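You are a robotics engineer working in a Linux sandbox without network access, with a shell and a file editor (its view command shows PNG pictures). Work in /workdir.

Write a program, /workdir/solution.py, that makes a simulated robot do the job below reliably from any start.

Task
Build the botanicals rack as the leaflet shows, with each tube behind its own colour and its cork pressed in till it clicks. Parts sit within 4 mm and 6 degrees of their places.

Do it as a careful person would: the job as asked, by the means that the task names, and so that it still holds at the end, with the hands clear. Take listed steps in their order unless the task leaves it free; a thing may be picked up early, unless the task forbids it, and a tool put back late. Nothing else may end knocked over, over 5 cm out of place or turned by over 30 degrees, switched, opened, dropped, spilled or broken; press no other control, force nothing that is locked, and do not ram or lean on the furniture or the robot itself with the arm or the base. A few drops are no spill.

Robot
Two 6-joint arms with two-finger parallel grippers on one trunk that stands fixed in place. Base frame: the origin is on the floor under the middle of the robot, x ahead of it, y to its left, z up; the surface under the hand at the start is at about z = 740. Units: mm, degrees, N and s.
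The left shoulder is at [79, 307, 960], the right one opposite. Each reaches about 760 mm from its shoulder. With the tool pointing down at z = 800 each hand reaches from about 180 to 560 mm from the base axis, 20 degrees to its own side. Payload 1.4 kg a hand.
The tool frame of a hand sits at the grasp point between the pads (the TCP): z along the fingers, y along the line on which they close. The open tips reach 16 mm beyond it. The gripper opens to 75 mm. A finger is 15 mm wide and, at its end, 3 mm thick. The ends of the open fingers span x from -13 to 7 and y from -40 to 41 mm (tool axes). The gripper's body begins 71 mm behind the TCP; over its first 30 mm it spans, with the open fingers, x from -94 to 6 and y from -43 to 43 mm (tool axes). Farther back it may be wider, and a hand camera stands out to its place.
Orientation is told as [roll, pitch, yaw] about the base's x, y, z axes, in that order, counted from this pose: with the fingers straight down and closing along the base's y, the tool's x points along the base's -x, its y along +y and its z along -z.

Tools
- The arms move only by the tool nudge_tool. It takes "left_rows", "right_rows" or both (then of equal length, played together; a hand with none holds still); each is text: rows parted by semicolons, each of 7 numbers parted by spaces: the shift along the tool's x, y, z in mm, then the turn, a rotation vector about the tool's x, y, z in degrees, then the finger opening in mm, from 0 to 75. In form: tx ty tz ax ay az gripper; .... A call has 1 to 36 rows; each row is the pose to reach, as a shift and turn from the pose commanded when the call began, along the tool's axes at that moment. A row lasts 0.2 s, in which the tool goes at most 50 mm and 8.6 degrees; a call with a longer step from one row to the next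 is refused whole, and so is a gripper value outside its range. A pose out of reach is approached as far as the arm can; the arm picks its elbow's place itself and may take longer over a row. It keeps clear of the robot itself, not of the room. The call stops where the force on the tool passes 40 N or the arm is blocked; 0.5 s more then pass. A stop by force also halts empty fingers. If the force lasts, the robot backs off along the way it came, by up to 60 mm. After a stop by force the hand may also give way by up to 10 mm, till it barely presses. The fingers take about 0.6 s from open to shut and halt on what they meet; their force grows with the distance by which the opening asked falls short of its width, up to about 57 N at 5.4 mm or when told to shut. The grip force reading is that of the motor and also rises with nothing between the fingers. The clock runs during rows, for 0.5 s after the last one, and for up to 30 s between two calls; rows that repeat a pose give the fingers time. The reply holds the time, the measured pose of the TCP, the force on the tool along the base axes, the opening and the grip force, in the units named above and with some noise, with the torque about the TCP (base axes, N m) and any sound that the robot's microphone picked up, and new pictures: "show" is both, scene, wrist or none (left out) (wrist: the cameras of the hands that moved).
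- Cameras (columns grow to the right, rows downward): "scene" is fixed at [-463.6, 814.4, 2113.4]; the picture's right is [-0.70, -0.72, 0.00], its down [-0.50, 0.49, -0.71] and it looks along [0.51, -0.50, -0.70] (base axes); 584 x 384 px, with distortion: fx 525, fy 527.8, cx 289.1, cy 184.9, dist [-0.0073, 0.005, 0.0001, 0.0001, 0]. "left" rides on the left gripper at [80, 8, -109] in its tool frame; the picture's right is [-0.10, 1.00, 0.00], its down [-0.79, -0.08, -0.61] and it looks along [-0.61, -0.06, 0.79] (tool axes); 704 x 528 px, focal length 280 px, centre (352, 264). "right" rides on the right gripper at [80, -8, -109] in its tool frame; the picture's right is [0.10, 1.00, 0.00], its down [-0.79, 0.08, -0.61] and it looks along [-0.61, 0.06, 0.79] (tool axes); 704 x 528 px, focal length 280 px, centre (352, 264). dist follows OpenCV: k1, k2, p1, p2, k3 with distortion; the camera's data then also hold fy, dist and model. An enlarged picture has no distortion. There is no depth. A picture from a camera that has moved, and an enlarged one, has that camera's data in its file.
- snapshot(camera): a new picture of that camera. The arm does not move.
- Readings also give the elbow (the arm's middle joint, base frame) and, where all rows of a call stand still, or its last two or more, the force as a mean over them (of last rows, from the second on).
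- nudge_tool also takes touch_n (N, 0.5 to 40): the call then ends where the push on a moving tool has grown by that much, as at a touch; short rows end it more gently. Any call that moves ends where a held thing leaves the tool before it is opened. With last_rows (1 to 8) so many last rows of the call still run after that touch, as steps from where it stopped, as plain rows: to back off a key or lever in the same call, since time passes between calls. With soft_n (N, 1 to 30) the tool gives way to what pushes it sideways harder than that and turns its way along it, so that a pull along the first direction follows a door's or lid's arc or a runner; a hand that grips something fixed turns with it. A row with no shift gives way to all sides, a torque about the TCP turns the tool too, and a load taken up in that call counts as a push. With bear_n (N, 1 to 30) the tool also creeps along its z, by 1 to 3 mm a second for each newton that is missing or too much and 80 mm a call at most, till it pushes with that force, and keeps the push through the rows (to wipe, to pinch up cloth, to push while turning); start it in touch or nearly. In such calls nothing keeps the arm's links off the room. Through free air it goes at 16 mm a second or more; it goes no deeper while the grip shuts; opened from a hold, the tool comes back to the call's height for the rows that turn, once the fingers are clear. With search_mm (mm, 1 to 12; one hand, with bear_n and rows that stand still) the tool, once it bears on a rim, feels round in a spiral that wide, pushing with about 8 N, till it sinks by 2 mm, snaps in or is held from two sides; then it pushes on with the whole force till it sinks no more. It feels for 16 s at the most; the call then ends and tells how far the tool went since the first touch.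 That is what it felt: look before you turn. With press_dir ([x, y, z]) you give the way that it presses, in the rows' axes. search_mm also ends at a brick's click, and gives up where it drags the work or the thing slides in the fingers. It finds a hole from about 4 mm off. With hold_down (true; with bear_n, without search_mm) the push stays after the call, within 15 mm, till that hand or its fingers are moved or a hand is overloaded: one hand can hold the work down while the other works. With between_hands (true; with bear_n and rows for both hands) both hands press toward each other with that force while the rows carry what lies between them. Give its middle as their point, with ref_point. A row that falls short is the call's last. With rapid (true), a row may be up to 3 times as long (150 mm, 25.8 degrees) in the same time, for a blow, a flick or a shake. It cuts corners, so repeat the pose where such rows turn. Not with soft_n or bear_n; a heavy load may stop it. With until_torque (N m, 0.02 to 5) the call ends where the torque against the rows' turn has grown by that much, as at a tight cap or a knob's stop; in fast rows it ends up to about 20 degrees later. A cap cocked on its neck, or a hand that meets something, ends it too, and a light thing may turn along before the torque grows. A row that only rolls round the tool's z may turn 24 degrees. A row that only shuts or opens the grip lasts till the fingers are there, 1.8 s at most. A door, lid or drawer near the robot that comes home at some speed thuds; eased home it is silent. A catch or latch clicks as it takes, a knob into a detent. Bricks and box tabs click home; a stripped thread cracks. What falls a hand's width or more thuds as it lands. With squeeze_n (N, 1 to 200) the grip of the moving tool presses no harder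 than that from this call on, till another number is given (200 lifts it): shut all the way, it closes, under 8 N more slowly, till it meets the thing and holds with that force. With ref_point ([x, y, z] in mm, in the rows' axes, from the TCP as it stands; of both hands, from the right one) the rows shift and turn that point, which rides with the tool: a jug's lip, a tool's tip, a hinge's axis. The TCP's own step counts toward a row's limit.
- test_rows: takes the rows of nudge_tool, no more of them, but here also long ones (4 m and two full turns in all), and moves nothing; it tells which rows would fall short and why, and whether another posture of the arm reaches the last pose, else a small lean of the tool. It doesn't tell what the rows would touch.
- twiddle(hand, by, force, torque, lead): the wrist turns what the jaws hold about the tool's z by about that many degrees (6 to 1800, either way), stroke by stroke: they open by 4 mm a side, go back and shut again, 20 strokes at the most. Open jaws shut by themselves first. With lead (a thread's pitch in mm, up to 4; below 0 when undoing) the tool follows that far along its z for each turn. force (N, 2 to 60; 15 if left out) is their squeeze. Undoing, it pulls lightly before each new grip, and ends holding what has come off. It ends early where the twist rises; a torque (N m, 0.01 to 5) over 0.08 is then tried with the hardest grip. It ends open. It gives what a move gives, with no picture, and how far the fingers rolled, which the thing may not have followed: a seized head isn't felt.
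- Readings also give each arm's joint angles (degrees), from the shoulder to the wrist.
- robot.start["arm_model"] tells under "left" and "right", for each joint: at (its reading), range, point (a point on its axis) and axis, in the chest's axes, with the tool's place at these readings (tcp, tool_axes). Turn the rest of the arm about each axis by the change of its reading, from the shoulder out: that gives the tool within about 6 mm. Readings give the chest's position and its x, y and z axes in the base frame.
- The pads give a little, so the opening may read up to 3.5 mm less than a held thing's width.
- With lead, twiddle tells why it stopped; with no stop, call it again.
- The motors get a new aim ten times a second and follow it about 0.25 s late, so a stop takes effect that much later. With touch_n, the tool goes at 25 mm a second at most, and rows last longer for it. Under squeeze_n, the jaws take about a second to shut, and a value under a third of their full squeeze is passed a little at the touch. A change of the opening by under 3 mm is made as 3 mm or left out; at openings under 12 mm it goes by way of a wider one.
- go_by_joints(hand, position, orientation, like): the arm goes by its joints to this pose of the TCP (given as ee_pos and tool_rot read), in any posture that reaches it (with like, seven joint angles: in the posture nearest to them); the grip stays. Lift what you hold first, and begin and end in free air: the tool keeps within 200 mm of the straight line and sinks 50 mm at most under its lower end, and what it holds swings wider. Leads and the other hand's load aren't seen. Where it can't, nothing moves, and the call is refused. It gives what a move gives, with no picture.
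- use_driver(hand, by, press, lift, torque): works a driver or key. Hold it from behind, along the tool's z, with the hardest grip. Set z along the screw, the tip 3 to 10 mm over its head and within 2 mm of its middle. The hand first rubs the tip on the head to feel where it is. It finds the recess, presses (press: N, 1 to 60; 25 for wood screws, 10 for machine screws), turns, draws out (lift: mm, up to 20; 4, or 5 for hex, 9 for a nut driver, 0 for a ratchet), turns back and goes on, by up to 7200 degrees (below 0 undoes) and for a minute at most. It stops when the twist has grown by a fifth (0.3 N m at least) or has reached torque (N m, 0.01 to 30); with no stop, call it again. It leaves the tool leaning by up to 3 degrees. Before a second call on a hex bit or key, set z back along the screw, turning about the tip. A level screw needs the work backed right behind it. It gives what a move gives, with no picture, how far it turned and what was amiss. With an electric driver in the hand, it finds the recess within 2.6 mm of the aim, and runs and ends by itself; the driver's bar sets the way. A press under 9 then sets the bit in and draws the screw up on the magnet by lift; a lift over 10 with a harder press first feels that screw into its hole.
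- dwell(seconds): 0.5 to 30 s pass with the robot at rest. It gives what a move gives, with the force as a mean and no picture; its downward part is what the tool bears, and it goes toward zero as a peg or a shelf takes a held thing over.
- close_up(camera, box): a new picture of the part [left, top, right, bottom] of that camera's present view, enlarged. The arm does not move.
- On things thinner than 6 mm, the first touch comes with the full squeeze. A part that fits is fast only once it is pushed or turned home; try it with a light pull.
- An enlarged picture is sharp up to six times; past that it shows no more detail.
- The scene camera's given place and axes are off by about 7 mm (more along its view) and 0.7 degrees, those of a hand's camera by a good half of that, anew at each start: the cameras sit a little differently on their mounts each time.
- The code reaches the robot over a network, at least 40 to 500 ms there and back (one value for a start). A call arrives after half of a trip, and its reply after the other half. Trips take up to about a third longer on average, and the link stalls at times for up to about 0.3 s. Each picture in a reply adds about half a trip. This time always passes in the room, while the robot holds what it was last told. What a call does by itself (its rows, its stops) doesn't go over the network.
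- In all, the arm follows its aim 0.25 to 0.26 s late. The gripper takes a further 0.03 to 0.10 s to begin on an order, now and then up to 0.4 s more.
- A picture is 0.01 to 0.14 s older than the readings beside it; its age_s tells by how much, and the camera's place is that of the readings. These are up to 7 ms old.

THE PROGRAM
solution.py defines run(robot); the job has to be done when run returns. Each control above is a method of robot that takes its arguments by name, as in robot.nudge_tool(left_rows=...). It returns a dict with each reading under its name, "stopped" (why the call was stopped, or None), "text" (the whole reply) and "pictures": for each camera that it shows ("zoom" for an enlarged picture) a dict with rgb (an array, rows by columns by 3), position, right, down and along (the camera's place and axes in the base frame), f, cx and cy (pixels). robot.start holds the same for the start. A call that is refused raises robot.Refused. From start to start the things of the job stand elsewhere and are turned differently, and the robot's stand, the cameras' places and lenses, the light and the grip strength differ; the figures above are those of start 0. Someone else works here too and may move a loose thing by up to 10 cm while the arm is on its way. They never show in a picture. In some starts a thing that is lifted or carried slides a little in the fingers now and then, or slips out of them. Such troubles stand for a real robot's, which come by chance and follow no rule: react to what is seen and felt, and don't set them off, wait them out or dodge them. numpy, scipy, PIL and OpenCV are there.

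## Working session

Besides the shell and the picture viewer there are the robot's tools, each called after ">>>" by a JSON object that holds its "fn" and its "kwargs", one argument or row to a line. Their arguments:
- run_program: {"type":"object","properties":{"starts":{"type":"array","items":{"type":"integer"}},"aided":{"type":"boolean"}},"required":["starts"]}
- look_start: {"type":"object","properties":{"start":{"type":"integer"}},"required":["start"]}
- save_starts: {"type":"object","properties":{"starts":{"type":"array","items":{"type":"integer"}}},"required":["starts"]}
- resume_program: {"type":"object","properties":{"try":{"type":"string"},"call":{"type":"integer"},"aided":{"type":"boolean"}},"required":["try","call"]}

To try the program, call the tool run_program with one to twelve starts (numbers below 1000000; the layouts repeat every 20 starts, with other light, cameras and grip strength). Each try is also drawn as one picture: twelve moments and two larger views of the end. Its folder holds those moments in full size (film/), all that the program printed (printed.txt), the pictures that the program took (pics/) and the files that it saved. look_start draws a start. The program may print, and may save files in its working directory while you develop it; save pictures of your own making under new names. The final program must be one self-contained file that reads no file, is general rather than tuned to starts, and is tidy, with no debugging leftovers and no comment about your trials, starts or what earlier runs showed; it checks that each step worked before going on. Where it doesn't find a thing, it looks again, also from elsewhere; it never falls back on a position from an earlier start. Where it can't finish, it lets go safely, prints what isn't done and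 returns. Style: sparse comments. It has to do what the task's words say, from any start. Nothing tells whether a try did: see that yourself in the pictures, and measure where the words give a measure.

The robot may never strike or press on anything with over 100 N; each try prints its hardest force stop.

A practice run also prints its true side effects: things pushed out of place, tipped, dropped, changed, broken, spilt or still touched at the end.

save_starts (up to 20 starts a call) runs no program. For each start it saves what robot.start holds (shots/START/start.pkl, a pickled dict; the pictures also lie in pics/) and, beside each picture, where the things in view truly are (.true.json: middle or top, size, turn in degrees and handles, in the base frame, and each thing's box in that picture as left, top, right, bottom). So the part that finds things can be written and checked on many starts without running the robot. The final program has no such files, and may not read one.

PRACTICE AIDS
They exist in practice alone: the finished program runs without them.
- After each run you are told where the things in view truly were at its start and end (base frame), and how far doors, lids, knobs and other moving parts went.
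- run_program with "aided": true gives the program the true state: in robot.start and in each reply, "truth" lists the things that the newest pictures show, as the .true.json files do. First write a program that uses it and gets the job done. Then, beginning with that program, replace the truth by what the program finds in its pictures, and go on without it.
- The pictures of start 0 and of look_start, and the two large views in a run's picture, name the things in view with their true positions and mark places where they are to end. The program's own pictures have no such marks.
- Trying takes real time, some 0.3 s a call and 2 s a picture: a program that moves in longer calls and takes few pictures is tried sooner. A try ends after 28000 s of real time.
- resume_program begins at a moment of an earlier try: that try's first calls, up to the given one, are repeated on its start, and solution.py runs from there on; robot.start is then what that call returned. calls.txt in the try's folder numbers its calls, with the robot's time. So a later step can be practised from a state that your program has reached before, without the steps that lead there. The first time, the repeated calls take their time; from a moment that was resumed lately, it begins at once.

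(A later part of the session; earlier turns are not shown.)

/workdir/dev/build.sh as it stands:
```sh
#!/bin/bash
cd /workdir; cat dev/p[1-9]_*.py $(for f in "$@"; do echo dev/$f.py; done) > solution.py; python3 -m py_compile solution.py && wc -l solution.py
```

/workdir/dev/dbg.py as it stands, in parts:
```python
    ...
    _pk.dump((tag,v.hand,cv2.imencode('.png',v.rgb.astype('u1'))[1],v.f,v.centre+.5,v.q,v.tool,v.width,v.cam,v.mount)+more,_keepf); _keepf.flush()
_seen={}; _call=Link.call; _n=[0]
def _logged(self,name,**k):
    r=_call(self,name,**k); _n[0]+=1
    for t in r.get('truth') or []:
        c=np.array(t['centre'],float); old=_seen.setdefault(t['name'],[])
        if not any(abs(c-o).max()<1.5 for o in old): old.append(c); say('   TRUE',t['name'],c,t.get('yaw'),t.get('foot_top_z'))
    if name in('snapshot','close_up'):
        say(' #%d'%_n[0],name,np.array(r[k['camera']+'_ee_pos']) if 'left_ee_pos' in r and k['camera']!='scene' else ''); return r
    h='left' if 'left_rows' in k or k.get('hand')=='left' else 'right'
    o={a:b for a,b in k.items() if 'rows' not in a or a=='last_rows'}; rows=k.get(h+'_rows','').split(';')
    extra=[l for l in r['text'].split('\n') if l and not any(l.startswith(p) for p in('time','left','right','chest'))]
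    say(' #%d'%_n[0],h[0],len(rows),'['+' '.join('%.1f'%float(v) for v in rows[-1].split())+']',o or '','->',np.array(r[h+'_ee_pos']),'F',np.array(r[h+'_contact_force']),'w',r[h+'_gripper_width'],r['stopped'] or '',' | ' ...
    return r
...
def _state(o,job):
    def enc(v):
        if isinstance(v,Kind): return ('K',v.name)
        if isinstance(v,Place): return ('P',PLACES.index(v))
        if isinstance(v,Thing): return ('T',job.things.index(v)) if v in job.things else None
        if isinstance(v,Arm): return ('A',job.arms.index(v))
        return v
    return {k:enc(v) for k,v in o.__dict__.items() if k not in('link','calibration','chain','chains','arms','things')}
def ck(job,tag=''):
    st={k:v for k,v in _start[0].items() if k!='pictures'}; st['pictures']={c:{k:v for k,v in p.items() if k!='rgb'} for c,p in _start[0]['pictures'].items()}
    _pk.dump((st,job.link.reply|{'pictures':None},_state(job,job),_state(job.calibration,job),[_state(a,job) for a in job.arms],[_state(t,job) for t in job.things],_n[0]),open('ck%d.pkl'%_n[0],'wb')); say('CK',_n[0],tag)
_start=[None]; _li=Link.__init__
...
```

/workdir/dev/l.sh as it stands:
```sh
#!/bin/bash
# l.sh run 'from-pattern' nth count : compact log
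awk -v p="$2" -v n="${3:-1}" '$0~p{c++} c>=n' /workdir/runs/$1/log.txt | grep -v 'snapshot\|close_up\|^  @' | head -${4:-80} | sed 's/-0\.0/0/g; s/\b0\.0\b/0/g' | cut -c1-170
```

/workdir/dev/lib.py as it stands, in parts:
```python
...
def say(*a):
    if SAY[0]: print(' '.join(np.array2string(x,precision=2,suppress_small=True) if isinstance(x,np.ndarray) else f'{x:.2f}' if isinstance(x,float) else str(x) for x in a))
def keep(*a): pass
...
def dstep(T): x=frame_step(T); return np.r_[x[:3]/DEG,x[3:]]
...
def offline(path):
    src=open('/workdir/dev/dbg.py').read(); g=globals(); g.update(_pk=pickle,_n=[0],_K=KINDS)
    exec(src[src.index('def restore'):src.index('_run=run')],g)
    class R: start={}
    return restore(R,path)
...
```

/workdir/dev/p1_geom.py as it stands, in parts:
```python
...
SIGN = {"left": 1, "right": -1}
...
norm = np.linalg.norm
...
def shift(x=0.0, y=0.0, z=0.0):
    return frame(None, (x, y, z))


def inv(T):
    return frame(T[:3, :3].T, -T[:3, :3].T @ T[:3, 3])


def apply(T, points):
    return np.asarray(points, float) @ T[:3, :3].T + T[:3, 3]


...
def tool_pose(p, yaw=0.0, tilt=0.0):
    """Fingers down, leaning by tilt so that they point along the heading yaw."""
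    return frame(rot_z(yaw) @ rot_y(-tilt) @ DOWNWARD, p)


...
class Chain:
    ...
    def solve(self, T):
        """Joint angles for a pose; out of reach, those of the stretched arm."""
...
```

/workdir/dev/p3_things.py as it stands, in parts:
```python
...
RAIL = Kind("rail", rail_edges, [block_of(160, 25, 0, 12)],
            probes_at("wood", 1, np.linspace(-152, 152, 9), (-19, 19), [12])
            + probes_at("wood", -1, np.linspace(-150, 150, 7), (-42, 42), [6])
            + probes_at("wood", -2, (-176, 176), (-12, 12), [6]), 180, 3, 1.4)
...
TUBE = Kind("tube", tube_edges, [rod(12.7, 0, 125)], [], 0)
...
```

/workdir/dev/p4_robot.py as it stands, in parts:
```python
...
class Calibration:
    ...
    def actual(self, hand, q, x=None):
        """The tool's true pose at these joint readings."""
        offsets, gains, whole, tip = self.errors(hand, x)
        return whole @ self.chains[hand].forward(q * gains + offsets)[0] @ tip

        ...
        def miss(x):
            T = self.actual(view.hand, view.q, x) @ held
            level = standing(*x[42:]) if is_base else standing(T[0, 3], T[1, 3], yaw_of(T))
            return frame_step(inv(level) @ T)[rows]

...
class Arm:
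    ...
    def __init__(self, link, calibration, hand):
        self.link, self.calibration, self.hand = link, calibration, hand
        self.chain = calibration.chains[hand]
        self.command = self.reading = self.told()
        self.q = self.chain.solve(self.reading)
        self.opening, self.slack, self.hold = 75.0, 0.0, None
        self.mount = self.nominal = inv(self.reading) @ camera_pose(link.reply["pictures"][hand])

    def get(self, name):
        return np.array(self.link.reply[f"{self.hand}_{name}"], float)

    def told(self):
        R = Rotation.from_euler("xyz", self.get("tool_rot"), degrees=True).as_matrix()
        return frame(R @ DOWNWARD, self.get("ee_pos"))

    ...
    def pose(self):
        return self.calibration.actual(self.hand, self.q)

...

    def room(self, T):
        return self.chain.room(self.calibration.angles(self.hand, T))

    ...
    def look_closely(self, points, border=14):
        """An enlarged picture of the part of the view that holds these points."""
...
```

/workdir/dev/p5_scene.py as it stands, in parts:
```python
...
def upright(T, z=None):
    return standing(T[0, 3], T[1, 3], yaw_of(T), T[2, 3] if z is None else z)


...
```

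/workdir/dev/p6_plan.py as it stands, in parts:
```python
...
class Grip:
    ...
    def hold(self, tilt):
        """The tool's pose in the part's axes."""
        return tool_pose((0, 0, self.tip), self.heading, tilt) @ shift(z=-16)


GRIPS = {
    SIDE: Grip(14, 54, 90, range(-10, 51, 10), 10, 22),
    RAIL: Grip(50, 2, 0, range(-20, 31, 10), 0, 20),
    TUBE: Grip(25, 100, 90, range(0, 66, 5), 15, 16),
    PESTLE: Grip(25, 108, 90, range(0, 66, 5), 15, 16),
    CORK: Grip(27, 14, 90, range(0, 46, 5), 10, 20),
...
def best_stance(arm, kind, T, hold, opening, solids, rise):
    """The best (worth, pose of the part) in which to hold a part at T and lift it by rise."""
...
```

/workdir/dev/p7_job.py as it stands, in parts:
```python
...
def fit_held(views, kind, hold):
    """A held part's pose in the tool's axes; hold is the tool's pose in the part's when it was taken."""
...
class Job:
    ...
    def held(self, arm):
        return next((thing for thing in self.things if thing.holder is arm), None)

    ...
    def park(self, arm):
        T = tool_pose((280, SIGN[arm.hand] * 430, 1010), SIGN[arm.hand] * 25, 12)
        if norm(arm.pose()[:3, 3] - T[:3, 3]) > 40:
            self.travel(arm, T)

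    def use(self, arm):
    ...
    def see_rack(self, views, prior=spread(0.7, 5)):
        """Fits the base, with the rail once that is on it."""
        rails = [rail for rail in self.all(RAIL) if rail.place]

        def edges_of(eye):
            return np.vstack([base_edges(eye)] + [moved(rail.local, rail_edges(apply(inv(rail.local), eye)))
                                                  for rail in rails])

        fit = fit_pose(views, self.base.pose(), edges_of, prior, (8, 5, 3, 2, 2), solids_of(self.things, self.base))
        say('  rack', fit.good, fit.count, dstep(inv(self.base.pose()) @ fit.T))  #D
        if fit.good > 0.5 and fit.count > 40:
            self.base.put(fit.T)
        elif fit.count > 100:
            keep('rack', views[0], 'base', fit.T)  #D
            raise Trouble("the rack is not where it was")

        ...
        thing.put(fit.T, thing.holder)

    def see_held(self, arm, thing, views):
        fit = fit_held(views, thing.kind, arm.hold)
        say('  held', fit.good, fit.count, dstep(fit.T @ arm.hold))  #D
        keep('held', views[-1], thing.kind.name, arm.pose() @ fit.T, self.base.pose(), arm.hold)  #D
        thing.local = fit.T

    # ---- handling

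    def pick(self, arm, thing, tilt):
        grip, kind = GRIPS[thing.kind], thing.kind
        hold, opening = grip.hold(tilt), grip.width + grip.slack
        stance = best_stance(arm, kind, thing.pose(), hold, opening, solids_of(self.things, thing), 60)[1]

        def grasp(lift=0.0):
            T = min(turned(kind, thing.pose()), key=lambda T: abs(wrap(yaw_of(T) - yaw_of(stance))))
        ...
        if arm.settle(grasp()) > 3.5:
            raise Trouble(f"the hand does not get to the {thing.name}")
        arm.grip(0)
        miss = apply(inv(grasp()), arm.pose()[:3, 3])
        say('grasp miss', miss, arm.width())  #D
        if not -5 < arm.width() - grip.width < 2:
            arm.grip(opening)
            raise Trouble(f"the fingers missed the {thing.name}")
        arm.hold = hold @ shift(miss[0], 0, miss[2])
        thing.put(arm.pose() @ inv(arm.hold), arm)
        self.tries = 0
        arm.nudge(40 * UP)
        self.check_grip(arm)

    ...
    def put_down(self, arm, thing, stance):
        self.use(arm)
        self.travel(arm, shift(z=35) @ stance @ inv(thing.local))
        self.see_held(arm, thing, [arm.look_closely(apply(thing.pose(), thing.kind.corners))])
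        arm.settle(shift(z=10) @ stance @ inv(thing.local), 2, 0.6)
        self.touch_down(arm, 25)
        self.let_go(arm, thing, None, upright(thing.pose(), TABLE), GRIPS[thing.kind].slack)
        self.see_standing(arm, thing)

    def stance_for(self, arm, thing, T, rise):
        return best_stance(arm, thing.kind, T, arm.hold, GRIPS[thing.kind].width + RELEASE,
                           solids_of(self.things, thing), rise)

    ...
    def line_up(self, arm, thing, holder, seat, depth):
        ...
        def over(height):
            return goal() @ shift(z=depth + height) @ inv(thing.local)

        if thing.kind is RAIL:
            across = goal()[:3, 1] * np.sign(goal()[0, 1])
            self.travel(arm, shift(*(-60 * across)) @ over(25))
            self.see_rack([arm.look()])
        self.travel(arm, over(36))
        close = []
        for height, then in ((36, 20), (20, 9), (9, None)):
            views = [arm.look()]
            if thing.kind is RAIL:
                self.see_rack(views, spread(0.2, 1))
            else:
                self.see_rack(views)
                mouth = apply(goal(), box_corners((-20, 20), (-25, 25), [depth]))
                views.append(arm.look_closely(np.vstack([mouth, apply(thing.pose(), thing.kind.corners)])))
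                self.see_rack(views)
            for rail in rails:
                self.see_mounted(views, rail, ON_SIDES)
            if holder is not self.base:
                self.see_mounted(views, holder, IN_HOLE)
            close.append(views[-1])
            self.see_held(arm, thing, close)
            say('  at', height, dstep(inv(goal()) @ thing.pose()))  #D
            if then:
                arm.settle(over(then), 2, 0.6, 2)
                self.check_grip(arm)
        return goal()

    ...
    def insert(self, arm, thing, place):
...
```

```bash
cd /workdir; dev/l.sh 024_start1 'PLAN cork' 2 120 | grep -v 'settle\|TRUE\|^ #.*\] *-> .* w [0-9.]* *$' | cut -c1-130 | head -60
```

```text
PLAN cork left 20 18.58
travel left [453.0 171.0 931.0] [453.0 171.0 811.0]
  stand cork 0.93 54 [0 0 0 -0.7 0.2 0.4]
 #686 l 6 [7.0 -0.3 16.6 0.4 0 0 47.0] {'touch_n': 15} -> [464.4 162.5 778.9] F [1.3 0.5 0.9] w 47.50  
  close cork 0.82 112 [0.1 0.2 0 -0.6 0.1 0.1]
grasp miss [1.0 0.1 1.1] 25.60
travel left [448.0 173.0 923.0] [386.0 -64.0 938.0]
  rack 0.94 221 [-0.1 0 0 0.4 0.2 -0.4]
  rack 0.83 426 [0.2 0.2 0 -0.4 0.1 0.1]
  mounted yellow 0.95 154 [-0.6 0.1 0 0.1 0.4 0.9]
  held 0.88 33 [0 1.4 0 -0.9 -0.2 1.1]
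  at 36 [-0.5 0.1 0.3 -0.4 -1.4 47.8]
  rack 0.91 272 [0 -0.1 0.1 -0.7 0 0.4]
  rack 0.83 384 [0 0 0 -0.1 0 -0.1]
  mounted yellow 0.93 151 [-0.5 0.1 0 0.1 0.4 1.1]
  held 0.80 64 [0.1 2.5 0 -0.9 -0.1 0.6]
  at 20 [-1.3 0.1 0 0.3 1.5 30.7]
  rack 0.91 257 [-0.1 -0.1 0.1 0.1 0.1 -0.1]
  rack 0.84 361 [0.1 0.1 0 -0.1 0.1 0]
  mounted yellow 0.95 146 [-0.4 0.1 0 0 0.6 1.3]
  held 0.87 97 [0.1 2.2 0 -0.9 -0.1 0.8]
  at 9 [0 -0.2 -0.3 1.3 -0.3 18.2]
   creep [1.3 -0.3 16.2] [-0.7 0.6 2.4] -0.60 [0 -0.2 -0.3]
   creep [0.9 0.2 15.1] [-0.4 0.4 0.5] 06 [0.2 0 -0.3]
   creep [0.9 0.3 12.4] [-1.2 0.1 0.2] 0.01 [0.2 0 -0.3]
   creep [-0.8 0 9.1] [0.3 0.1 0.5] 07 [0.2 -0.1 -0.3]
   creep [-0.8 -0.5 5.8] [0.3 0.5 0.8] -0.14 [0.2 -0.1 -0.4]
   creep [-0.9 1.0 5.2] [0.2 -0.4 -1.6] 0.48 [0.5 -0.1 -0.3]
   creep [-0.9 0.9 2.6] [0.7 -1.0 -2.0] 0.60 [0.5 -0.1 -0.3]
   creep [-1.0 -0.1 -1.7] [1.1 -0.8 -0.7] 0.27 [0.3 -0.1 -0.2]
   creep [-0.8 0.7 -2.8] [1.3 -1.4 -2.6] 0.71 [0.7 0 -0.2]
   creep [-0.3 1.5 -2.6] [1.4 -2.6 -5.8] 1.61 [1.0 0 -0.3]
   creep [0 1.4 -2.7] [1.3 -3.1 -8.7] 2.33 [1.6 0 -0.3]
   press 6 [1.5 -1.3 5.6] 1.56 False
   press 8 [0.1 -0.6 7.4] 2.15 False
   press 10 [-0.4 -0.7 9.3] 3.03 False
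   press 12 [0 1.0 12.1] 3.83 False
   press 14 [-0.6 -0.3 13.2] 4.68 False
 #717 l 6 [10.0 0.5 5.8 -0.2 2.0 0.1 0]  -> [391.3 -68.3 894.1] F [0.2 -0.2 17.0] w 25.20  heard: snap
   press 16 [0.2 -0.2 17.0] 5.47 True
OPEN cork [0.9 0.3] [-4.6 5.9 -5.1]
  rack 0.89 253 [0.2 -0.4 0 1.3 -0.1 -0.8]
SEATED cork 0.86 0.25 90 [-0.4 0.7 0 -0.2 -0.5 -0.4]
CK 723 False
PLAN cork left 15 19.21
travel left [383.0 -58.0 953.0] [470.0 336.0 851.0] [470.0 336.0 811.0]
  stand cork 0.96 52 [0 0.1 0 -1.9 0.3 0.5]
 #729 l 6 [5.8 0.3 17.2 0.1 0.1 -0.1 47.0] {'touch_n': 15} -> [485.6 332.5 778.4] F [-0.1 0 0.5] w 47.20  
  close cork 0.82 108 [0 0.2 0 -0.3 0 0.5]
grasp miss [-0.6 0.9 -0.6] 25.60
```

```bash
cd /workdir; python3 - <<'E'
p='dev/p7_job.py'; s=open(p).read()
s=s.replace("""        T = tool_pose((280, SIGN[arm.hand] * 430, 1010), SIGN[arm.hand] * 25, 12)
        if norm""","""        T = tool_pose((280, SIGN[arm.hand] * 430, 1010), SIGN[arm.hand] * 25, 12)
        if self.held(arm):
            T = tool_pose((340, SIGN[arm.hand] * 430, 1000), SIGN[arm.hand] * 25, max(arm.tilt(), 5))
        if norm""")
s=s.replace("elif fit.count > 100:\n            keep('rack'","elif fit.good < 0.35 and fit.count > 100:\n            keep('rack'")
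old=s[s.index("    def see_held"):s.index("    # ---- handling")]
s=s.replace(old,'''    def see_held(self, arm, thing, view):
        """Finds a part in the hand; earlier views count as long as it has not slid since."""
        fit = fit_held([view], thing.kind, arm.hold)
        if norm((inv(fit.T) - inv(thing.local))[:3, 3]) > 3:
            arm.views = []
        arm.views = arm.views[-2:] + [view]
        if len(arm.views) > 1:
            fit = fit_held(arm.views, thing.kind, arm.hold)
        say('  held', fit.good, fit.count, len(arm.views), dstep(arm.hold @ fit.T))  #D
        keep('held', view, thing.kind.name, arm.pose() @ fit.T, self.base.pose(), arm.hold)  #D
        thing.local = fit.T

''')
s=s.replace("self.see_held(arm, thing, [arm.look_closely(apply(thing.pose(), thing.kind.corners))])","self.see_held(arm, thing, arm.look_closely(apply(thing.pose(), thing.kind.corners)))")
s=s.replace("        close = []\n","").replace("""            close.append(views[-1])
            self.see_held(arm, thing, close)
""","""            self.see_held(arm, thing, views[-1])
""")
s=s.replace("        arm.hold = hold @ shift(miss[0], 0, miss[2])\n","        arm.hold, arm.views = hold @ shift(miss[0], 0, miss[2]), []\n")
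s=s.replace("return best_stance(arm, thing.kind, T, arm.hold,","return best_stance(arm, thing.kind, T, inv(thing.local),")
open(p,'w').write(s)
p='dev/p4_robot.py'; s=open(p).read()
s=s.replace("self.opening, self.slack, self.hold = 75.0, 0.0, None","self.opening, self.slack, self.hold, self.views = 75.0, 0.0, None, []")
s=s.replace("""    def room(self, T):
        return self.chain""","""    def tilt(self):
        \"\"\"The tool's tilt at which what it holds is upright.\"\"\"
        return np.degrees(np.arcsin(-self.hold[2, 0]))

    def room(self, T):
        return self.chain""")
open(p,'w').write(s)
p='dev/dbg.py'; s=open(p).read()
s=s.replace("""    if name in('snapshot','close_up'):""","""    if _job[0] and r.get('truth') and 'left_ee_pos' in r:
        for a in _job[0].arms:
            th=_job[0].held(a)
            if not th: _slip.pop(a.hand,None); continue
            T=a.calibration.actual(a.hand,a.chain.solve(a.told()))@th.local; mid=apply(T,[0,0,th.kind.height/2])
            d=min((np.array(t['centre'])-mid for t in r['truth']),key=norm); d=T[:3,:3].T@d; key=T[:3,:3]@d
            now=apply(th.local,d+[0,0,th.kind.height/2])
            if a.hand not in _slip or norm(now-_slip[a.hand])>3.5:
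                say('   SLIP' if a.hand in _slip else '   GRIPPED',th.name,d,'z',mid[2],'w',r[a.hand+'_gripper_width']); _slip[a.hand]=now
    if name in('snapshot','close_up'):""")
s=s.replace("_seen={}; _call","_job=[None]; _slip={}; _ji=Job.__init__\ndef _jinit(self,robot): _ji(self,robot); _job[0]=self\nJob.__init__=_jinit\n_seen={}; _call")
s=s.replace("if k not in('link','calibration','chain','chains','arms','things')","if k not in('link','calibration','chain','chains','arms','things','views')")
s=s.replace("say('CK',_n[0],tag)","say('CK',_n[0],tag,'t',job.link.reply['time'],'cpu',_tm.process_time())")
open(p,'w').write(s)
E
python3 - <<'E'
import sys; sys.path.insert(0,'/workdir/dev')
from lib import *
for k in (TUBE,RAIL):
  for t in (-10,20,45): print(np.degrees(np.arcsin(-GRIPS[k].hold(t)[2,0])), end=' ')
E
dev/build.sh dbg
```

```text
-10.0 20.0 45.0 -10.0 20.0 45.0 1888 solution.py
```

```bash
cd /workdir; python3 - <<'E'
import sys; sys.path.insert(0,'/workdir/dev')
from lib import *
job=offline('/workdir/runs/024_start0/ck223.pkl')
for a in job.arms: print([round(a.room(tool_pose((340, SIGN[a.hand] * 430, 1000), SIGN[a.hand] * 25, t))) for t in range(5,70,10)])
E
```

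```text
[10, 21, 33, 31, 21, 11, 0]
[5, 17, 29, 33, 22, 12, 1]
```

>>> {"fn": "run_program", "kwargs": {
  "starts": [102,103,104,105,106,107,108,109,110,111,112,113],
  "aided": true
}}

```text
start 102: the program ran to its end; ended at 1753 s after 923 calls; force stops 0; side effects: spice cork4 is still touched; picture: runs/025_start102/film.png
truly, at the start (base frame, mm): slate rack base middle [478.0, 29.0, 752.0], turned 71.0 degrees; rack side middle [315.0, 246.0, 786.0], turned -109.0 degrees; rack side middle [361.0, 323.0, 786.0], turned -79.0 degrees; holed rail middle [322.0, -136.0, 746.0], turned -93.0 degrees; juniper tube middle [546.0, -268.0, 807.0], turned -109.0 degrees; coriander tube middle [507.0, -197.0, 807.0], turned -109.0 degrees; pink pepper tube middle [527.0, -320.0, 807.0], turned -109.0 degrees; lemon peel tube middle [471.0, -300.0, 807.0], turned -109.0 degrees; cardamom tube middle [489.0, -248.0, 807.0], turned -109.0 degrees; pestle middle [564.0, -217.0, 813.0], turned -109.0 degrees; cork middle [435.0, 241.0, 753.0], turned -91.0 degrees; cork middle [445.0, 298.0, 753.0], turned -75.0 degrees; cork middle [459.0, 423.0, 753.0], turned 177.0 degrees; cork middle [575.0, 306.0, 753.0], turned -56.0 degrees; cork middle [522.0, 286.0, 753.0], turned -110.0 degrees; curing dish middle [372.0, -735.0, 758.0], turned -90.0 degrees
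truly, at the end (base frame, mm): slate rack base middle [478.0, 29.0, 752.0], turned 71.0 degrees; rack side middle [522.0, 162.0, 796.0], turned -109.0 degrees; rack side middle [434.0, -104.0, 796.0], turned -108.0 degrees; holed rail middle [478.0, 30.0, 832.0], turned -108.0 degrees; juniper tube middle [444.0, -71.0, 812.0], turned -59.0 degrees; coriander tube middle [459.0, -31.0, 813.0], turned -89.0 degrees; pink pepper tube middle [471.0, 9.0, 812.0], turned -67.0 degrees; lemon peel tube middle [484.0, 49.0, 812.0], turned -65.0 degrees; cardamom tube middle [498.0, 89.0, 812.0], turned -60.0 degrees; pestle middle [564.0, -216.0, 813.0], turned -109.0 degrees; cork middle [459.0, -30.0, 876.0], turned -131.0 degrees; cork middle [444.0, -71.0, 876.0], turned -124.0 degrees; cork middle [459.0, 423.0, 753.0], turned 177.0 degrees; cork middle [498.0, 89.0, 876.0], turned -82.0 degrees; cork middle [455.0, -21.0, 915.0], turned -146.0 degrees; filling block middle [517.0, -258.0, 758.0], turned -109.0 degrees
Trouble: the rack is not where it was
Trouble: the cork is not in its place
Trouble: the cork does not go in
Trouble: no cork was found
Trouble: the cork does not go in
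Trouble: the left arm falls short
Not done: the cork is not in its place on the brown.
Not done: the cork is not in its place on the pink.
Not done: the cork is not in its place on the yellow.
Not done: the white is not in its place on the base.

start 103: the program ran to its end; ended at 1279 s after 717 calls; force stops 0; side effects: none; picture: runs/025_start103/film.png
truly, at the start (base frame, mm): slate rack base middle [424.0, -121.0, 752.0], turned 89.0 degrees; rack side middle [235.0, 138.0, 786.0], turned -94.0 degrees; rack side middle [248.0, 189.0, 786.0], turned -95.0 degrees; holed rail middle [273.0, -135.0, 746.0], turned 71.0 degrees; juniper tube middle [479.0, -459.0, 807.0], turned -84.0 degrees; coriander tube middle [414.0, -410.0, 807.0], turned -84.0 degrees; pink pepper tube middle [484.0, -514.0, 807.0], turned -84.0 degrees; lemon peel tube middle [424.0, -520.0, 807.0], turned -84.0 degrees; cardamom tube middle [419.0, -465.0, 807.0], turned -84.0 degrees; pestle middle [473.0, -404.0, 813.0], turned -84.0 degrees; cork middle [301.0, 73.0, 753.0], turned -150.0 degrees; cork middle [358.0, 105.0, 753.0], turned -114.0 degrees; cork middle [322.0, 236.0, 753.0], turned -92.0 degrees; cork middle [531.0, 114.0, 753.0], turned -105.0 degrees; cork middle [425.0, 181.0, 753.0], turned -89.0 degrees; filling block middle [449.0, -462.0, 758.0], turned -84.0 degrees
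truly, at the end (base frame, mm): slate rack base middle [424.0, -121.0, 752.0], turned 89.0 degrees; rack side middle [420.0, -261.0, 796.0], turned -92.0 degrees; rack side middle [428.0, 19.0, 796.0], turned -91.0 degrees; holed rail middle [424.0, -122.0, 832.0], turned 88.0 degrees; juniper tube middle [421.0, -226.0, 812.0], turned -33.0 degrees; coriander tube middle [423.0, -184.0, 812.0], turned -78.0 degrees; pink pepper tube middle [424.0, -141.0, 813.0], turned -41.0 degrees; lemon peel tube middle [425.0, -99.0, 812.0], turned -31.0 degrees; cardamom tube middle [426.0, -58.0, 813.0], turned -21.0 degrees; pestle middle [473.0, -404.0, 813.0], turned -84.0 degrees; cork middle [421.0, -226.0, 876.0], turned 160.0 degrees; cork middle [423.0, -184.0, 876.0], turned -162.0 degrees; cork middle [322.0, 236.0, 753.0], turned -92.0 degrees; cork middle [531.0, 114.0, 753.0], turned -105.0 degrees; cork middle [425.0, 181.0, 753.0], turned -89.0 degrees; filling block middle [449.0, -462.0, 758.0], turned -84.0 degrees
Trouble: the cork is not down in its place
Trouble: the fingers missed the cork
Trouble: the cork is not between the fingers
Trouble: the cork is not down in its place
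Not done: the cork is not in its place on the brown.
Not done: the cork is not in its place on the pink.
Not done: the cork is not in its place on the yellow.
Not done: the cork is not in its place on the green.
Not done: the white is not in its place on the base.

start 104: the program ran to its end; ended at 482 s after 274 calls; force stops 0; side effects: none; picture: runs/025_start104/film.png
truly, at the start (base frame, mm): slate rack base middle [413.0, -100.0, 752.0], turned -70.0 degrees; rack side middle [350.0, 120.0, 786.0], turned -131.0 degrees; rack side middle [267.0, 159.0, 786.0], turned -104.0 degrees; holed rail middle [259.0, -154.0, 746.0], turned -89.0 degrees; juniper tube middle [453.0, -392.0, 807.0], turned -83.0 degrees; coriander tube middle [387.0, -345.0, 807.0], turned -83.0 degrees; pink pepper tube middle [460.0, -446.0, 807.0], turned -83.0 degrees; lemon peel tube middle [401.0, -454.0, 807.0], turned -83.0 degrees; cardamom tube middle [394.0, -399.0, 807.0], turned -83.0 degrees; pestle middle [446.0, -337.0, 813.0], turned -83.0 degrees; cork middle [525.0, 171.0, 753.0], turned -64.0 degrees; cork middle [332.0, 186.0, 753.0], turned -61.0 degrees; cork middle [381.0, 281.0, 753.0], turned -88.0 degrees; cork middle [432.0, 207.0, 753.0], turned -101.0 degrees; cork middle [480.0, 277.0, 753.0], turned 9.0 degrees; filling block middle [424.0, -396.0, 758.0], turned -83.0 degrees
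truly, at the end (base frame, mm): slate rack base middle [413.0, -100.0, 752.0], turned -70.0 degrees; rack side middle [365.0, 32.0, 796.0], turned -70.0 degrees; rack side middle [461.0, -234.0, 796.0], turned 110.0 degrees; holed rail middle [443.0, -185.0, 829.0], turned 110.0 degrees; juniper tube middle [453.0, -392.0, 807.0], turned -83.0 degrees; coriander tube middle [387.0, -345.0, 807.0], turned -83.0 degrees; pink pepper tube middle [460.0, -446.0, 807.0], turned -83.0 degrees; lemon peel tube middle [401.0, -454.0, 807.0], turned -83.0 degrees; cardamom tube middle [394.0, -399.0, 807.0], turned -83.0 degrees; pestle middle [446.0, -337.0, 813.0], turned -84.0 degrees; cork middle [525.0, 171.0, 753.0], turned -64.0 degrees; cork middle [381.0, 281.0, 753.0], turned -88.0 degrees; filling block middle [424.0, -396.0, 758.0], turned -83.0 degrees
Trouble: the rail is not down in its place
Trouble: the rail is not where it was
Trouble: the rail is not where it was
Trouble: the rail is not where it was
Not done: the rail is not in its place on the base.
Not done: the blue is not in its place on the base.
Not done: the brown is not in its place on the base.
Not done: the pink is not in its place on the base.
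Not done: the yellow is not in its place on the base.
Not done: the green is not in its place on the base.
Not done: the cork is not in its place on the blue.
Not done: the cork is not in its place on the brown.
Not done: the cork is not in its place on the pink.
Not done: the cork is not in its place on the yellow.
Not done: the cork is not in its place on the green.
Not done: the white is not in its place on the base.

start 105: the program ran to its end; ended at 499 s after 296 calls; force stops 0; side effects: none; picture: runs/025_start105/film.png
truly, at the start (base frame, mm): slate rack base middle [465.0, 38.0, 752.0], turned -84.0 degrees; rack side middle [412.0, 266.0, 786.0], turned -88.0 degrees; rack side middle [316.0, 324.0, 786.0], turned -83.0 degrees; holed rail middle [326.0, 18.0, 746.0], turned -80.0 degrees; juniper tube middle [430.0, -278.0, 807.0], turned -99.0 degrees; coriander tube middle [380.0, -214.0, 807.0], turned -99.0 degrees; pink pepper tube middle [421.0, -332.0, 807.0], turned -99.0 degrees; lemon peel tube middle [362.0, -322.0, 807.0], turned -99.0 degrees; cardamom tube middle [371.0, -268.0, 807.0], turned -99.0 degrees; pestle middle [439.0, -223.0, 813.0], turned -99.0 degrees; cork middle [470.0, 236.0, 753.0], turned -84.0 degrees; cork middle [576.0, 238.0, 753.0], turned -77.0 degrees; cork middle [497.0, 383.0, 753.0], turned -97.0 degrees; cork middle [613.0, 155.0, 753.0], turned -103.0 degrees; cork middle [523.0, 275.0, 753.0], turned -58.0 degrees; filling block middle [401.0, -273.0, 758.0], turned -99.0 degrees
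truly, at the end (base frame, mm): slate rack base middle [465.0, 38.0, 752.0], turned -84.0 degrees; rack side middle [451.0, 177.0, 796.0], turned -84.0 degrees; rack side middle [479.0, -101.0, 796.0], turned 96.0 degrees; holed rail middle [466.0, 38.0, 832.0], turned -84.0 degrees; juniper tube middle [430.0, -278.0, 807.0], turned -99.0 degrees; coriander tube middle [380.0, -214.0, 807.0], turned -99.0 degrees; pink pepper tube middle [421.0, -332.0, 807.0], turned -99.0 degrees; lemon peel tube middle [362.0, -322.0, 807.0], turned -99.0 degrees; cardamom tube middle [371.0, -268.0, 807.0], turned -99.0 degrees; pestle middle [439.0, -223.0, 813.0], turned -99.0 degrees; cork middle [576.0, 238.0, 753.0], turned -77.0 degrees; cork middle [497.0, 383.0, 753.0], turned -97.0 degrees; cork middle [613.0, 155.0, 753.0], turned -103.0 degrees; cork middle [523.0, 275.0, 753.0], turned -58.0 degrees; filling block middle [401.0, -273.0, 758.0], turned -99.0 degrees; curing dish middle [372.0, -735.0, 758.0], turned -90.0 degrees
Trouble: the blue is not between the fingers
Trouble: the blue is not between the fingers
Trouble: the blue is not between the fingers
Trouble: the blue is not between the fingers
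Not done: the blue is not in its place on the base.
Not done: the brown is not in its place on the base.
Not done: the pink is not in its place on the base.
Not done: the yellow is not in its place on the base.
Not done: the green is not in its place on the base.
Not done: the cork is not in its place on the blue.
Not done: the cork is not in its place on the brown.
Not done: the cork is not in its place on the pink.
Not done: the cork is not in its place on the yellow.
Not done: the cork is not in its place on the green.
Not done: the white is not in its place on the base.

start 106: the program ran to its end; ended at 435 s after 271 calls; force stops 0; side effects: none; picture: runs/025_start106/film.png
truly, at the start (base frame, mm): slate rack base middle [494.0, -12.0, 752.0], turned -122.0 degrees; rack side middle [357.0, 220.0, 786.0], turned -79.0 degrees; rack side middle [404.0, 295.0, 786.0], turned -66.0 degrees; holed rail middle [322.0, 11.0, 746.0], turned 92.0 degrees; juniper tube middle [447.0, -360.0, 807.0], turned -91.0 degrees; coriander tube middle [389.0, -304.0, 807.0], turned -91.0 degrees; pink pepper tube middle [446.0, -415.0, 807.0], turned -91.0 degrees; lemon peel tube middle [386.0, -414.0, 807.0], turned -91.0 degrees; cardamom tube middle [387.0, -359.0, 807.0], turned -91.0 degrees; pestle middle [449.0, -305.0, 813.0], turned -91.0 degrees; cork middle [428.0, 194.0, 753.0], turned -99.0 degrees; cork middle [476.0, 227.0, 753.0], turned -95.0 degrees; cork middle [600.0, 361.0, 753.0], turned -42.0 degrees; cork middle [566.0, 218.0, 753.0], turned -91.0 degrees; cork middle [544.0, 337.0, 753.0], turned -95.0 degrees; filling block middle [417.0, -359.0, 758.0], turned -91.0 degrees
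truly, at the end (base frame, mm): slate rack base middle [494.0, -12.0, 752.0], turned -122.0 degrees; rack side middle [567.0, 107.0, 796.0], turned -122.0 degrees; rack side middle [420.0, -131.0, 796.0], turned -122.0 degrees; holed rail middle [495.0, -11.0, 832.0], turned 58.0 degrees; juniper tube middle [447.0, -360.0, 807.0], turned -91.0 degrees; coriander tube middle [389.0, -304.0, 807.0], turned -91.0 degrees; pink pepper tube middle [446.0, -415.0, 807.0], turned -91.0 degrees; lemon peel tube middle [386.0, -414.0, 807.0], turned -91.0 degrees; cardamom tube middle [387.0, -359.0, 807.0], turned -91.0 degrees; pestle middle [449.0, -305.0, 813.0], turned -91.0 degrees; cork middle [428.0, 194.0, 753.0], turned -99.0 degrees; cork middle [476.0, 227.0, 753.0], turned -95.0 degrees; cork middle [600.0, 361.0, 753.0], turned -42.0 degrees; cork middle [566.0, 218.0, 753.0], turned -91.0 degrees; cork middle [544.0, 337.0, 753.0], turned -95.0 degrees; filling block middle [417.0, -359.0, 758.0], turned -91.0 degrees
Trouble: the blue is not between the fingers
Trouble: the blue is not between the fingers
Trouble: the blue is not between the fingers
Trouble: the blue is not between the fingers
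Not done: the blue is not in its place on the base.
Not done: the brown is not in its place on the base.
Not done: the pink is not in its place on the base.
Not done: the yellow is not in its place on the base.
Not done: the green is not in its place on the base.
Not done: the cork is not in its place on the blue.
Not done: the cork is not in its place on the brown.
Not done: the cork is not in its place on the pink.
Not done: the cork is not in its place on the yellow.
Not done: the cork is not in its place on the green.
Not done: the white is not in its place on the base.

start 107: the program ran to its end; ended at 1699 s after 937 calls; force stops 0; side effects: none; picture: runs/025_start107/film.png
truly, at the start (base frame, mm): slate rack base middle [366.0, -41.0, 752.0], turned -95.0 degrees; rack side middle [253.0, 161.0, 786.0], turned -108.0 degrees; rack side middle [305.0, 266.0, 786.0], turned -67.0 degrees; holed rail middle [231.0, -35.0, 746.0], turned -94.0 degrees; juniper tube middle [360.0, -322.0, 807.0], turned -54.0 degrees; coriander tube middle [279.0, -312.0, 807.0], turned -54.0 degrees; pink pepper tube middle [392.0, -367.0, 807.0], turned -54.0 degrees; lemon peel tube middle [343.0, -402.0, 807.0], turned -54.0 degrees; cardamom tube middle [311.0, -357.0, 807.0], turned -54.0 degrees; pestle middle [327.0, -277.0, 813.0], turned -54.0 degrees; cork middle [319.0, 210.0, 753.0], turned -85.0 degrees; cork middle [401.0, 174.0, 753.0], turned -107.0 degrees; cork middle [376.0, 345.0, 753.0], turned -109.0 degrees; cork middle [481.0, 259.0, 753.0], turned 129.0 degrees; cork middle [316.0, 155.0, 753.0], turned -96.0 degrees; filling block middle [335.0, -339.0, 758.0], turned -54.0 degrees
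truly, at the end (base frame, mm): slate rack base middle [366.0, -41.0, 752.0], turned -95.0 degrees; rack side middle [356.0, -180.0, 796.0], turned -94.0 degrees; rack side middle [378.0, 99.0, 796.0], turned -95.0 degrees; holed rail middle [367.0, -40.0, 832.0], turned -94.0 degrees; juniper tube middle [374.0, 64.0, 812.0], turned 24.0 degrees; coriander tube middle [372.0, 22.0, 812.0], turned -106.0 degrees; pink pepper tube middle [369.0, -19.0, 812.0], turned 24.0 degrees; lemon peel tube middle [365.0, -61.0, 812.0], turned -24.0 degrees; cardamom tube middle [362.0, -103.0, 812.0], turned -36.0 degrees; pestle middle [327.0, -277.0, 813.0], turned -54.0 degrees; cork middle [319.0, 210.0, 753.0], turned -85.0 degrees; cork middle [362.0, -103.0, 876.0], turned 171.0 degrees; cork middle [462.0, -78.0, 753.0], turned 58.0 degrees; filling block middle [335.0, -339.0, 758.0], turned -54.0 degrees; curing dish middle [272.0, -785.0, 758.0], turned -90.0 degrees
Trouble: the cork is not in its place
Trouble: the cork does not go in
Trouble: the cork does not go in
Trouble: the cork does not go in
Not done: the cork is not in its place on the blue.
Not done: the cork is not in its place on the brown.
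Not done: the cork is not in its place on the pink.
Not done: the cork is not in its place on the yellow.
Not done: the cork is not in its place on the green.
Not done: the white is not in its place on the base.

start 108: the program ran to its end; ended at 1855 s after 1037 calls; force stops 0; side effects: none; picture: runs/025_start108/film.png
truly, at the start (base frame, mm): slate rack base middle [482.0, -58.0, 752.0], turned -92.0 degrees; rack side middle [345.0, 181.0, 786.0], turned -116.0 degrees; rack side middle [329.0, 243.0, 786.0], turned -96.0 degrees; holed rail middle [343.0, -44.0, 746.0], turned -95.0 degrees; juniper tube middle [414.0, -353.0, 807.0], turned -83.0 degrees; coriander tube middle [348.0, -306.0, 807.0], turned -83.0 degrees; pink pepper tube middle [421.0, -408.0, 807.0], turned -83.0 degrees; lemon peel tube middle [361.0, -415.0, 807.0], turned -83.0 degrees; cardamom tube middle [355.0, -360.0, 807.0], turned -83.0 degrees; pestle middle [408.0, -299.0, 813.0], turned -83.0 degrees; cork middle [403.0, 173.0, 753.0], turned -89.0 degrees; cork middle [440.0, 225.0, 753.0], turned -74.0 degrees; cork middle [445.0, 352.0, 753.0], turned -120.0 degrees; cork middle [476.0, 163.0, 753.0], turned -100.0 degrees; cork middle [540.0, 184.0, 753.0], turned -101.0 degrees; filling block middle [384.0, -357.0, 758.0], turned -83.0 degrees
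truly, at the end (base frame, mm): slate rack base middle [482.0, -58.0, 752.0], turned -92.0 degrees; rack side middle [486.0, 82.0, 796.0], turned -92.0 degrees; rack side middle [477.0, -199.0, 796.0], turned 88.0 degrees; holed rail middle [482.0, -58.0, 832.0], turned -92.0 degrees; juniper tube middle [484.0, 46.0, 812.0], turned -61.0 degrees; coriander tube middle [484.0, 4.0, 812.0], turned 18.0 degrees; pink pepper tube middle [483.0, -36.0, 812.0], turned -42.0 degrees; lemon peel tube middle [481.0, -79.0, 812.0], turned -23.0 degrees; cardamom tube middle [481.0, -121.0, 812.0], turned -46.0 degrees; pestle middle [480.0, -163.0, 818.0], turned -62.0 degrees; cork middle [481.0, -79.0, 876.0], turned -110.0 degrees; cork middle [484.0, 46.0, 876.0], turned -88.0 degrees; cork middle [483.0, -36.0, 876.0], turned -171.0 degrees; cork middle [481.0, -121.0, 876.0], turned -114.0 degrees; cork middle [484.0, 4.0, 876.0], turned -142.0 degrees; filling block middle [384.0, -357.0, 758.0], turned -83.0 degrees
Trouble: the blue is not where it was
Trouble: the blue is not where it was
Trouble: the cork does not go in
Trouble: the cork does not go in

start 109: the program ran to its end; ended at 1091 s after 636 calls; force stops 0; side effects: none; picture: runs/025_start109/film.png
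truly, at the start (base frame, mm): slate rack base middle [500.0, 30.0, 752.0], turned 74.0 degrees; rack side middle [380.0, 263.0, 786.0], turned -58.0 degrees; rack side middle [393.0, 314.0, 786.0], turned -77.0 degrees; holed rail middle [335.0, -46.0, 746.0], turned -89.0 degrees; juniper tube middle [491.0, -270.0, 807.0], turned -114.0 degrees; coriander tube middle [459.0, -195.0, 807.0], turned -114.0 degrees; pink pepper tube middle [468.0, -320.0, 807.0], turned -114.0 degrees; lemon peel tube middle [413.0, -295.0, 807.0], turned -114.0 degrees; cardamom tube middle [436.0, -245.0, 807.0], turned -114.0 degrees; pestle middle [513.0, -219.0, 813.0], turned -114.0 degrees; cork middle [377.0, 187.0, 753.0], turned 12.0 degrees; cork middle [459.0, 259.0, 753.0], turned -91.0 degrees; cork middle [504.0, 401.0, 753.0], turned -98.0 degrees; cork middle [607.0, 273.0, 753.0], turned -91.0 degrees; cork middle [560.0, 362.0, 753.0], turned -59.0 degrees; curing dish middle [372.0, -735.0, 758.0], turned -90.0 degrees
truly, at the end (base frame, mm): slate rack base middle [500.0, 30.0, 752.0], turned 74.0 degrees; rack side middle [462.0, -105.0, 796.0], turned -106.0 degrees; rack side middle [538.0, 165.0, 796.0], turned -106.0 degrees; holed rail middle [499.0, 30.0, 832.0], turned -106.0 degrees; juniper tube middle [471.0, -70.0, 812.0], turned -86.0 degrees; coriander tube middle [484.0, -31.0, 813.0], turned -97.0 degrees; pink pepper tube middle [495.0, 9.0, 813.0], turned -77.0 degrees; lemon peel tube middle [506.0, 50.0, 812.0], turned -43.0 degrees; cardamom tube middle [518.0, 90.0, 813.0], turned 34.0 degrees; pestle middle [513.0, -219.0, 813.0], turned -114.0 degrees; cork middle [377.0, 187.0, 753.0], turned 12.0 degrees; cork middle [459.0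, 259.0, 753.0], turned -91.0 degrees; cork middle [504.0, 401.0, 753.0], turned -98.0 degrees; cork middle [607.0, 273.0, 753.0], turned -91.0 degrees; cork middle [560.0, 362.0, 753.0], turned -59.0 degrees; filling block middle [463.0, -257.0, 758.0], turned -114.0 degrees
Trouble: the green does not go in
Trouble: the green does not go in
Trouble: the brown is not in its place
Trouble: no brown was found
Not done: the brown is not in its place on the base.
Not done: the cork is not in its place on the blue.
Not done: the cork is not in its place on the brown.
Not done: the cork is not in its place on the pink.
Not done: the cork is not in its place on the yellow.
Not done: the cork is not in its place on the green.
Not done: the white is not in its place on the base.

start 110: the program ran to its end; ended at 421 s after 245 calls; force stops 0; side effects: none; picture: runs/025_start110/film.png
truly, at the start (base frame, mm): slate rack base middle [470.0, -48.0, 752.0], turned -85.0 degrees; rack side middle [394.0, 198.0, 786.0], turned -68.0 degrees; rack side middle [346.0, 273.0, 786.0], turned -115.0 degrees; holed rail middle [330.0, -15.0, 746.0], turned -88.0 degrees; juniper tube middle [549.0, -353.0, 807.0], turned -117.0 degrees; coriander tube middle [521.0, -276.0, 807.0], turned -117.0 degrees; pink pepper tube middle [524.0, -402.0, 807.0], turned -117.0 degrees; lemon peel tube middle [470.0, -374.0, 807.0], turned -117.0 degrees; cardamom tube middle [495.0, -325.0, 807.0], turned -117.0 degrees; pestle middle [574.0, -304.0, 813.0], turned -117.0 degrees; cork middle [515.0, 163.0, 753.0], turned -54.0 degrees; cork middle [449.0, 254.0, 753.0], turned -106.0 degrees; cork middle [522.0, 330.0, 753.0], turned -119.0 degrees; cork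 middle [554.0, 225.0, 753.0], turned -103.0 degrees; cork middle [522.0, 277.0, 753.0], turned -90.0 degrees; filling block middle [522.0, -339.0, 758.0], turned -117.0 degrees
truly, at the end (base frame, mm): slate rack base middle [470.0, -48.0, 752.0], turned -85.0 degrees; rack side middle [416.0, -318.0, 786.0], turned -159.0 degrees; rack side middle [346.0, 273.0, 786.0], turned -115.0 degrees; holed rail middle [330.0, -15.0, 746.0], turned -88.0 degrees; juniper tube middle [549.0, -353.0, 807.0], turned -117.0 degrees; coriander tube middle [521.0, -276.0, 807.0], turned -117.0 degrees; pink pepper tube middle [524.0, -402.0, 807.0], turned -117.0 degrees; lemon peel tube middle [472.0, -375.0, 807.0], turned -117.0 degrees; cardamom tube middle [496.0, -325.0, 807.0], turned -117.0 degrees; pestle middle [574.0, -304.0, 813.0], turned -117.0 degrees; cork middle [515.0, 163.0, 753.0], turned -54.0 degrees; cork middle [449.0, 254.0, 753.0], turned -106.0 degrees; cork middle [522.0, 330.0, 753.0], turned -119.0 degrees; cork middle [554.0, 225.0, 753.0], turned -103.0 degrees; cork middle [522.0, 277.0, 753.0], turned -90.0 degrees; filling block middle [522.0, -339.0, 758.0], turned -117.0 degrees
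Trouble: the side does not go in
Trouble: the side does not go in
Trouble: the hand does not get to the side
Trouble: the hand does not get to the side
Not done: the side is not in its place on the base.
Not done: the side is not in its place on the base.
Not done: the rail is not in its place on the base.
Not done: the blue is not in its place on the base.
Not done: the brown is not in its place on the base.
Not done: the pink is not in its place on the base.
Not done: the yellow is not in its place on the base.
Not done: the green is not in its place on the base.
Not done: the cork is not in its place on the blue.
Not done: the cork is not in its place on the brown.
Not done: the cork is not in its place on the pink.
Not done: the cork is not in its place on the yellow.
Not done: the cork is not in its place on the green.
Not done: the white is not in its place on the base.

start 111: the program ran to its end; ended at 947 s after 608 calls; force stops 0; side effects: none; picture: runs/025_start111/film.png
truly, at the start (base frame, mm): slate rack base middle [460.0, -34.0, 752.0], turned -81.0 degrees; rack side middle [324.0, 231.0, 786.0], turned -63.0 degrees; rack side middle [331.0, 283.0, 786.0], turned -94.0 degrees; holed rail middle [317.0, 7.0, 746.0], turned 87.0 degrees; juniper tube middle [435.0, -358.0, 807.0], turned -98.0 degrees; coriander tube middle [383.0, -295.0, 807.0], turned -98.0 degrees; pink pepper tube middle [427.0, -412.0, 807.0], turned -98.0 degrees; lemon peel tube middle [368.0, -404.0, 807.0], turned -98.0 degrees; cardamom tube middle [375.0, -350.0, 807.0], turned -98.0 degrees; pestle middle [442.0, -303.0, 813.0], turned -98.0 degrees; cork middle [583.0, 146.0, 753.0], turned 92.0 degrees; cork middle [606.0, 240.0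, 753.0], turned -51.0 degrees; cork middle [394.0, 248.0, 753.0], turned -93.0 degrees; cork middle [474.0, 183.0, 753.0], turned -41.0 degrees; cork middle [442.0, 290.0, 753.0], turned -171.0 degrees; filling block middle [405.0, -354.0, 758.0], turned -98.0 degrees
truly, at the end (base frame, mm): slate rack base middle [460.0, -34.0, 752.0], turned -81.0 degrees; rack side middle [482.0, -172.0, 796.0], turned -81.0 degrees; rack side middle [438.0, 105.0, 796.0], turned -81.0 degrees; holed rail middle [460.0, -34.0, 832.0], turned 99.0 degrees; juniper tube middle [434.0, -357.0, 807.0], turned -91.0 degrees; coriander tube middle [451.0, 28.0, 812.0], turned -31.0 degrees; pink pepper tube middle [458.0, -13.0, 812.0], turned -40.0 degrees; lemon peel tube middle [464.0, -54.0, 812.0], turned -47.0 degrees; cardamom tube middle [471.0, -96.0, 813.0], turned -61.0 degrees; pestle middle [442.0, -303.0, 813.0], turned -98.0 degrees; cork middle [583.0, 146.0, 753.0], turned 92.0 degrees; cork middle [606.0, 240.0, 753.0], turned -51.0 degrees; cork middle [394.0, 248.0, 753.0], turned -93.0 degrees; cork middle [474.0, 183.0, 753.0], turned -41.0 degrees; cork middle [442.0, 290.0, 753.0], turned -171.0 degrees; filling block middle [405.0, -354.0, 758.0], turned -98.0 degrees
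Trouble: the side does not go in
Trouble: the side does not go in
Trouble: the blue has slipped
Trouble: no blue was found
Trouble: no blue was found
Trouble: no blue was found
Not done: the blue is not in its place on the base.
Not done: the cork is not in its place on the blue.
Not done: the cork is not in its place on the brown.
Not done: the cork is not in its place on the pink.
Not done: the cork is not in its place on the yellow.
Not done: the cork is not in its place on the green.
Not done: the white is not in its place on the base.

start 112: the program ran to its end; ended at 1347 s after 807 calls; force stops 0; side effects: none; picture: runs/025_start112/film.png
truly, at the start (base frame, mm): slate rack base middle [426.0, 6.0, 752.0], turned -103.0 degrees; rack side middle [292.0, 216.0, 786.0], turned -106.0 degrees; rack side middle [267.0, 276.0, 786.0], turned -103.0 degrees; holed rail middle [269.0, 11.0, 746.0], turned -91.0 degrees; juniper tube middle [427.0, -294.0, 807.0], turned -119.0 degrees; coriander tube middle [401.0, -217.0, 807.0], turned -119.0 degrees; pink pepper tube middle [400.0, -342.0, 807.0], turned -119.0 degrees; lemon peel tube middle [348.0, -313.0, 807.0], turned -119.0 degrees; cardamom tube middle [374.0, -265.0, 807.0], turned -119.0 degrees; pestle middle [454.0, -246.0, 813.0], turned -119.0 degrees; cork middle [430.0, 207.0, 753.0], turned -72.0 degrees; cork middle [362.0, 255.0, 753.0], turned -79.0 degrees; cork middle [512.0, 387.0, 753.0], turned -79.0 degrees; cork middle [451.0, 257.0, 753.0], turned -83.0 degrees; cork middle [401.0, 328.0, 753.0], turned -70.0 degrees; filling block middle [401.0, -280.0, 758.0], turned -119.0 degrees
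truly, at the end (base frame, mm): slate rack base middle [426.0, 6.0, 752.0], turned -103.0 degrees; rack side middle [456.0, 142.0, 796.0], turned -103.0 degrees; rack side middle [394.0, -131.0, 796.0], turned 77.0 degrees; holed rail middle [425.0, 5.0, 832.0], turned -103.0 degrees; juniper tube middle [448.0, 108.0, 812.0], turned -55.0 degrees; coriander tube middle [438.0, 67.0, 812.0], turned -114.0 degrees; pink pepper tube middle [430.0, 25.0, 812.0], turned -75.0 degrees; lemon peel tube middle [421.0, -15.0, 812.0], turned -43.0 degrees; cardamom tube middle [412.0, -57.0, 812.0], turned -73.0 degrees; pestle middle [403.0, -96.0, 818.0], turned -82.0 degrees; cork middle [448.0, 108.0, 876.0], turned -24.0 degrees; cork middle [438.0, 67.0, 876.0], turned -103.0 degrees; cork middle [412.0, -57.0, 876.0], turned -131.0 degrees; cork middle [421.0, -15.0, 876.0], turned -117.0 degrees; cork middle [430.0, 25.0, 876.0], turned -104.0 degrees; filling block middle [400.0, -280.0, 758.0], turned -119.0 degrees
Trouble: the yellow is not where it was

start 113: the program ran to its end; ended at 1214 s after 755 calls; force stops 0; side effects: none; picture: runs/025_start113/film.png
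truly, at the start (base frame, mm): slate rack base middle [499.0, 6.0, 752.0], turned 89.0 degrees; rack side middle [346.0, 202.0, 786.0], turned -106.0 degrees; rack side middle [333.0, 274.0, 786.0], turned -78.0 degrees; holed rail middle [347.0, -22.0, 746.0], turned -82.0 degrees; juniper tube middle [520.0, -320.0, 807.0], turned -100.0 degrees; coriander tube middle [471.0, -255.0, 807.0], turned -100.0 degrees; pink pepper tube middle [511.0, -374.0, 807.0], turned -100.0 degrees; cardamom tube middle [461.0, -310.0, 807.0], turned -100.0 degrees; pestle middle [530.0, -266.0, 813.0], turned -100.0 degrees; cork middle [575.0, 249.0, 753.0], turned -128.0 degrees; cork middle [381.0, 332.0, 753.0], turned -95.0 degrees; cork middle [589.0, 328.0, 753.0], turned -53.0 degrees; cork middle [472.0, 261.0, 753.0], turned -63.0 degrees; cork middle [484.0, 360.0, 753.0], turned -96.0 degrees; curing dish middle [372.0, -735.0, 758.0], turned -90.0 degrees; filling block middle [491.0, -315.0, 758.0], turned -100.0 degrees
truly, at the end (base frame, mm): slate rack base middle [499.0, 6.0, 752.0], turned 89.0 degrees; rack side middle [500.0, 146.0, 796.0], turned -91.0 degrees; rack side middle [498.0, -134.0, 796.0], turned 90.0 degrees; holed rail middle [498.0, 6.0, 832.0], turned -90.0 degrees; juniper tube middle [498.0, -98.0, 812.0], turned -71.0 degrees; coriander tube middle [499.0, -56.0, 812.0], turned -80.0 degrees; pink pepper tube middle [499.0, -14.0, 812.0], turned -65.0 degrees; lemon peel tube middle [499.0, 27.0, 812.0], turned -50.0 degrees; cardamom tube middle [499.0, 69.0, 812.0], turned -60.0 degrees; pestle middle [501.0, 112.0, 818.0], turned -91.0 degrees; cork middle [499.0, -14.0, 876.0], turned -149.0 degrees; cork middle [499.0,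 69.0, 876.0], turned -135.0 degrees; cork middle [499.0, -56.0, 876.0], turned -94.0 degrees; cork middle [499.0, 27.0, 876.0], turned -83.0 degrees; cork middle [498.0, -98.0, 876.0], turned -145.0 degrees; filling block middle [487.0, -316.0, 758.0], turned -99.0 degrees
```

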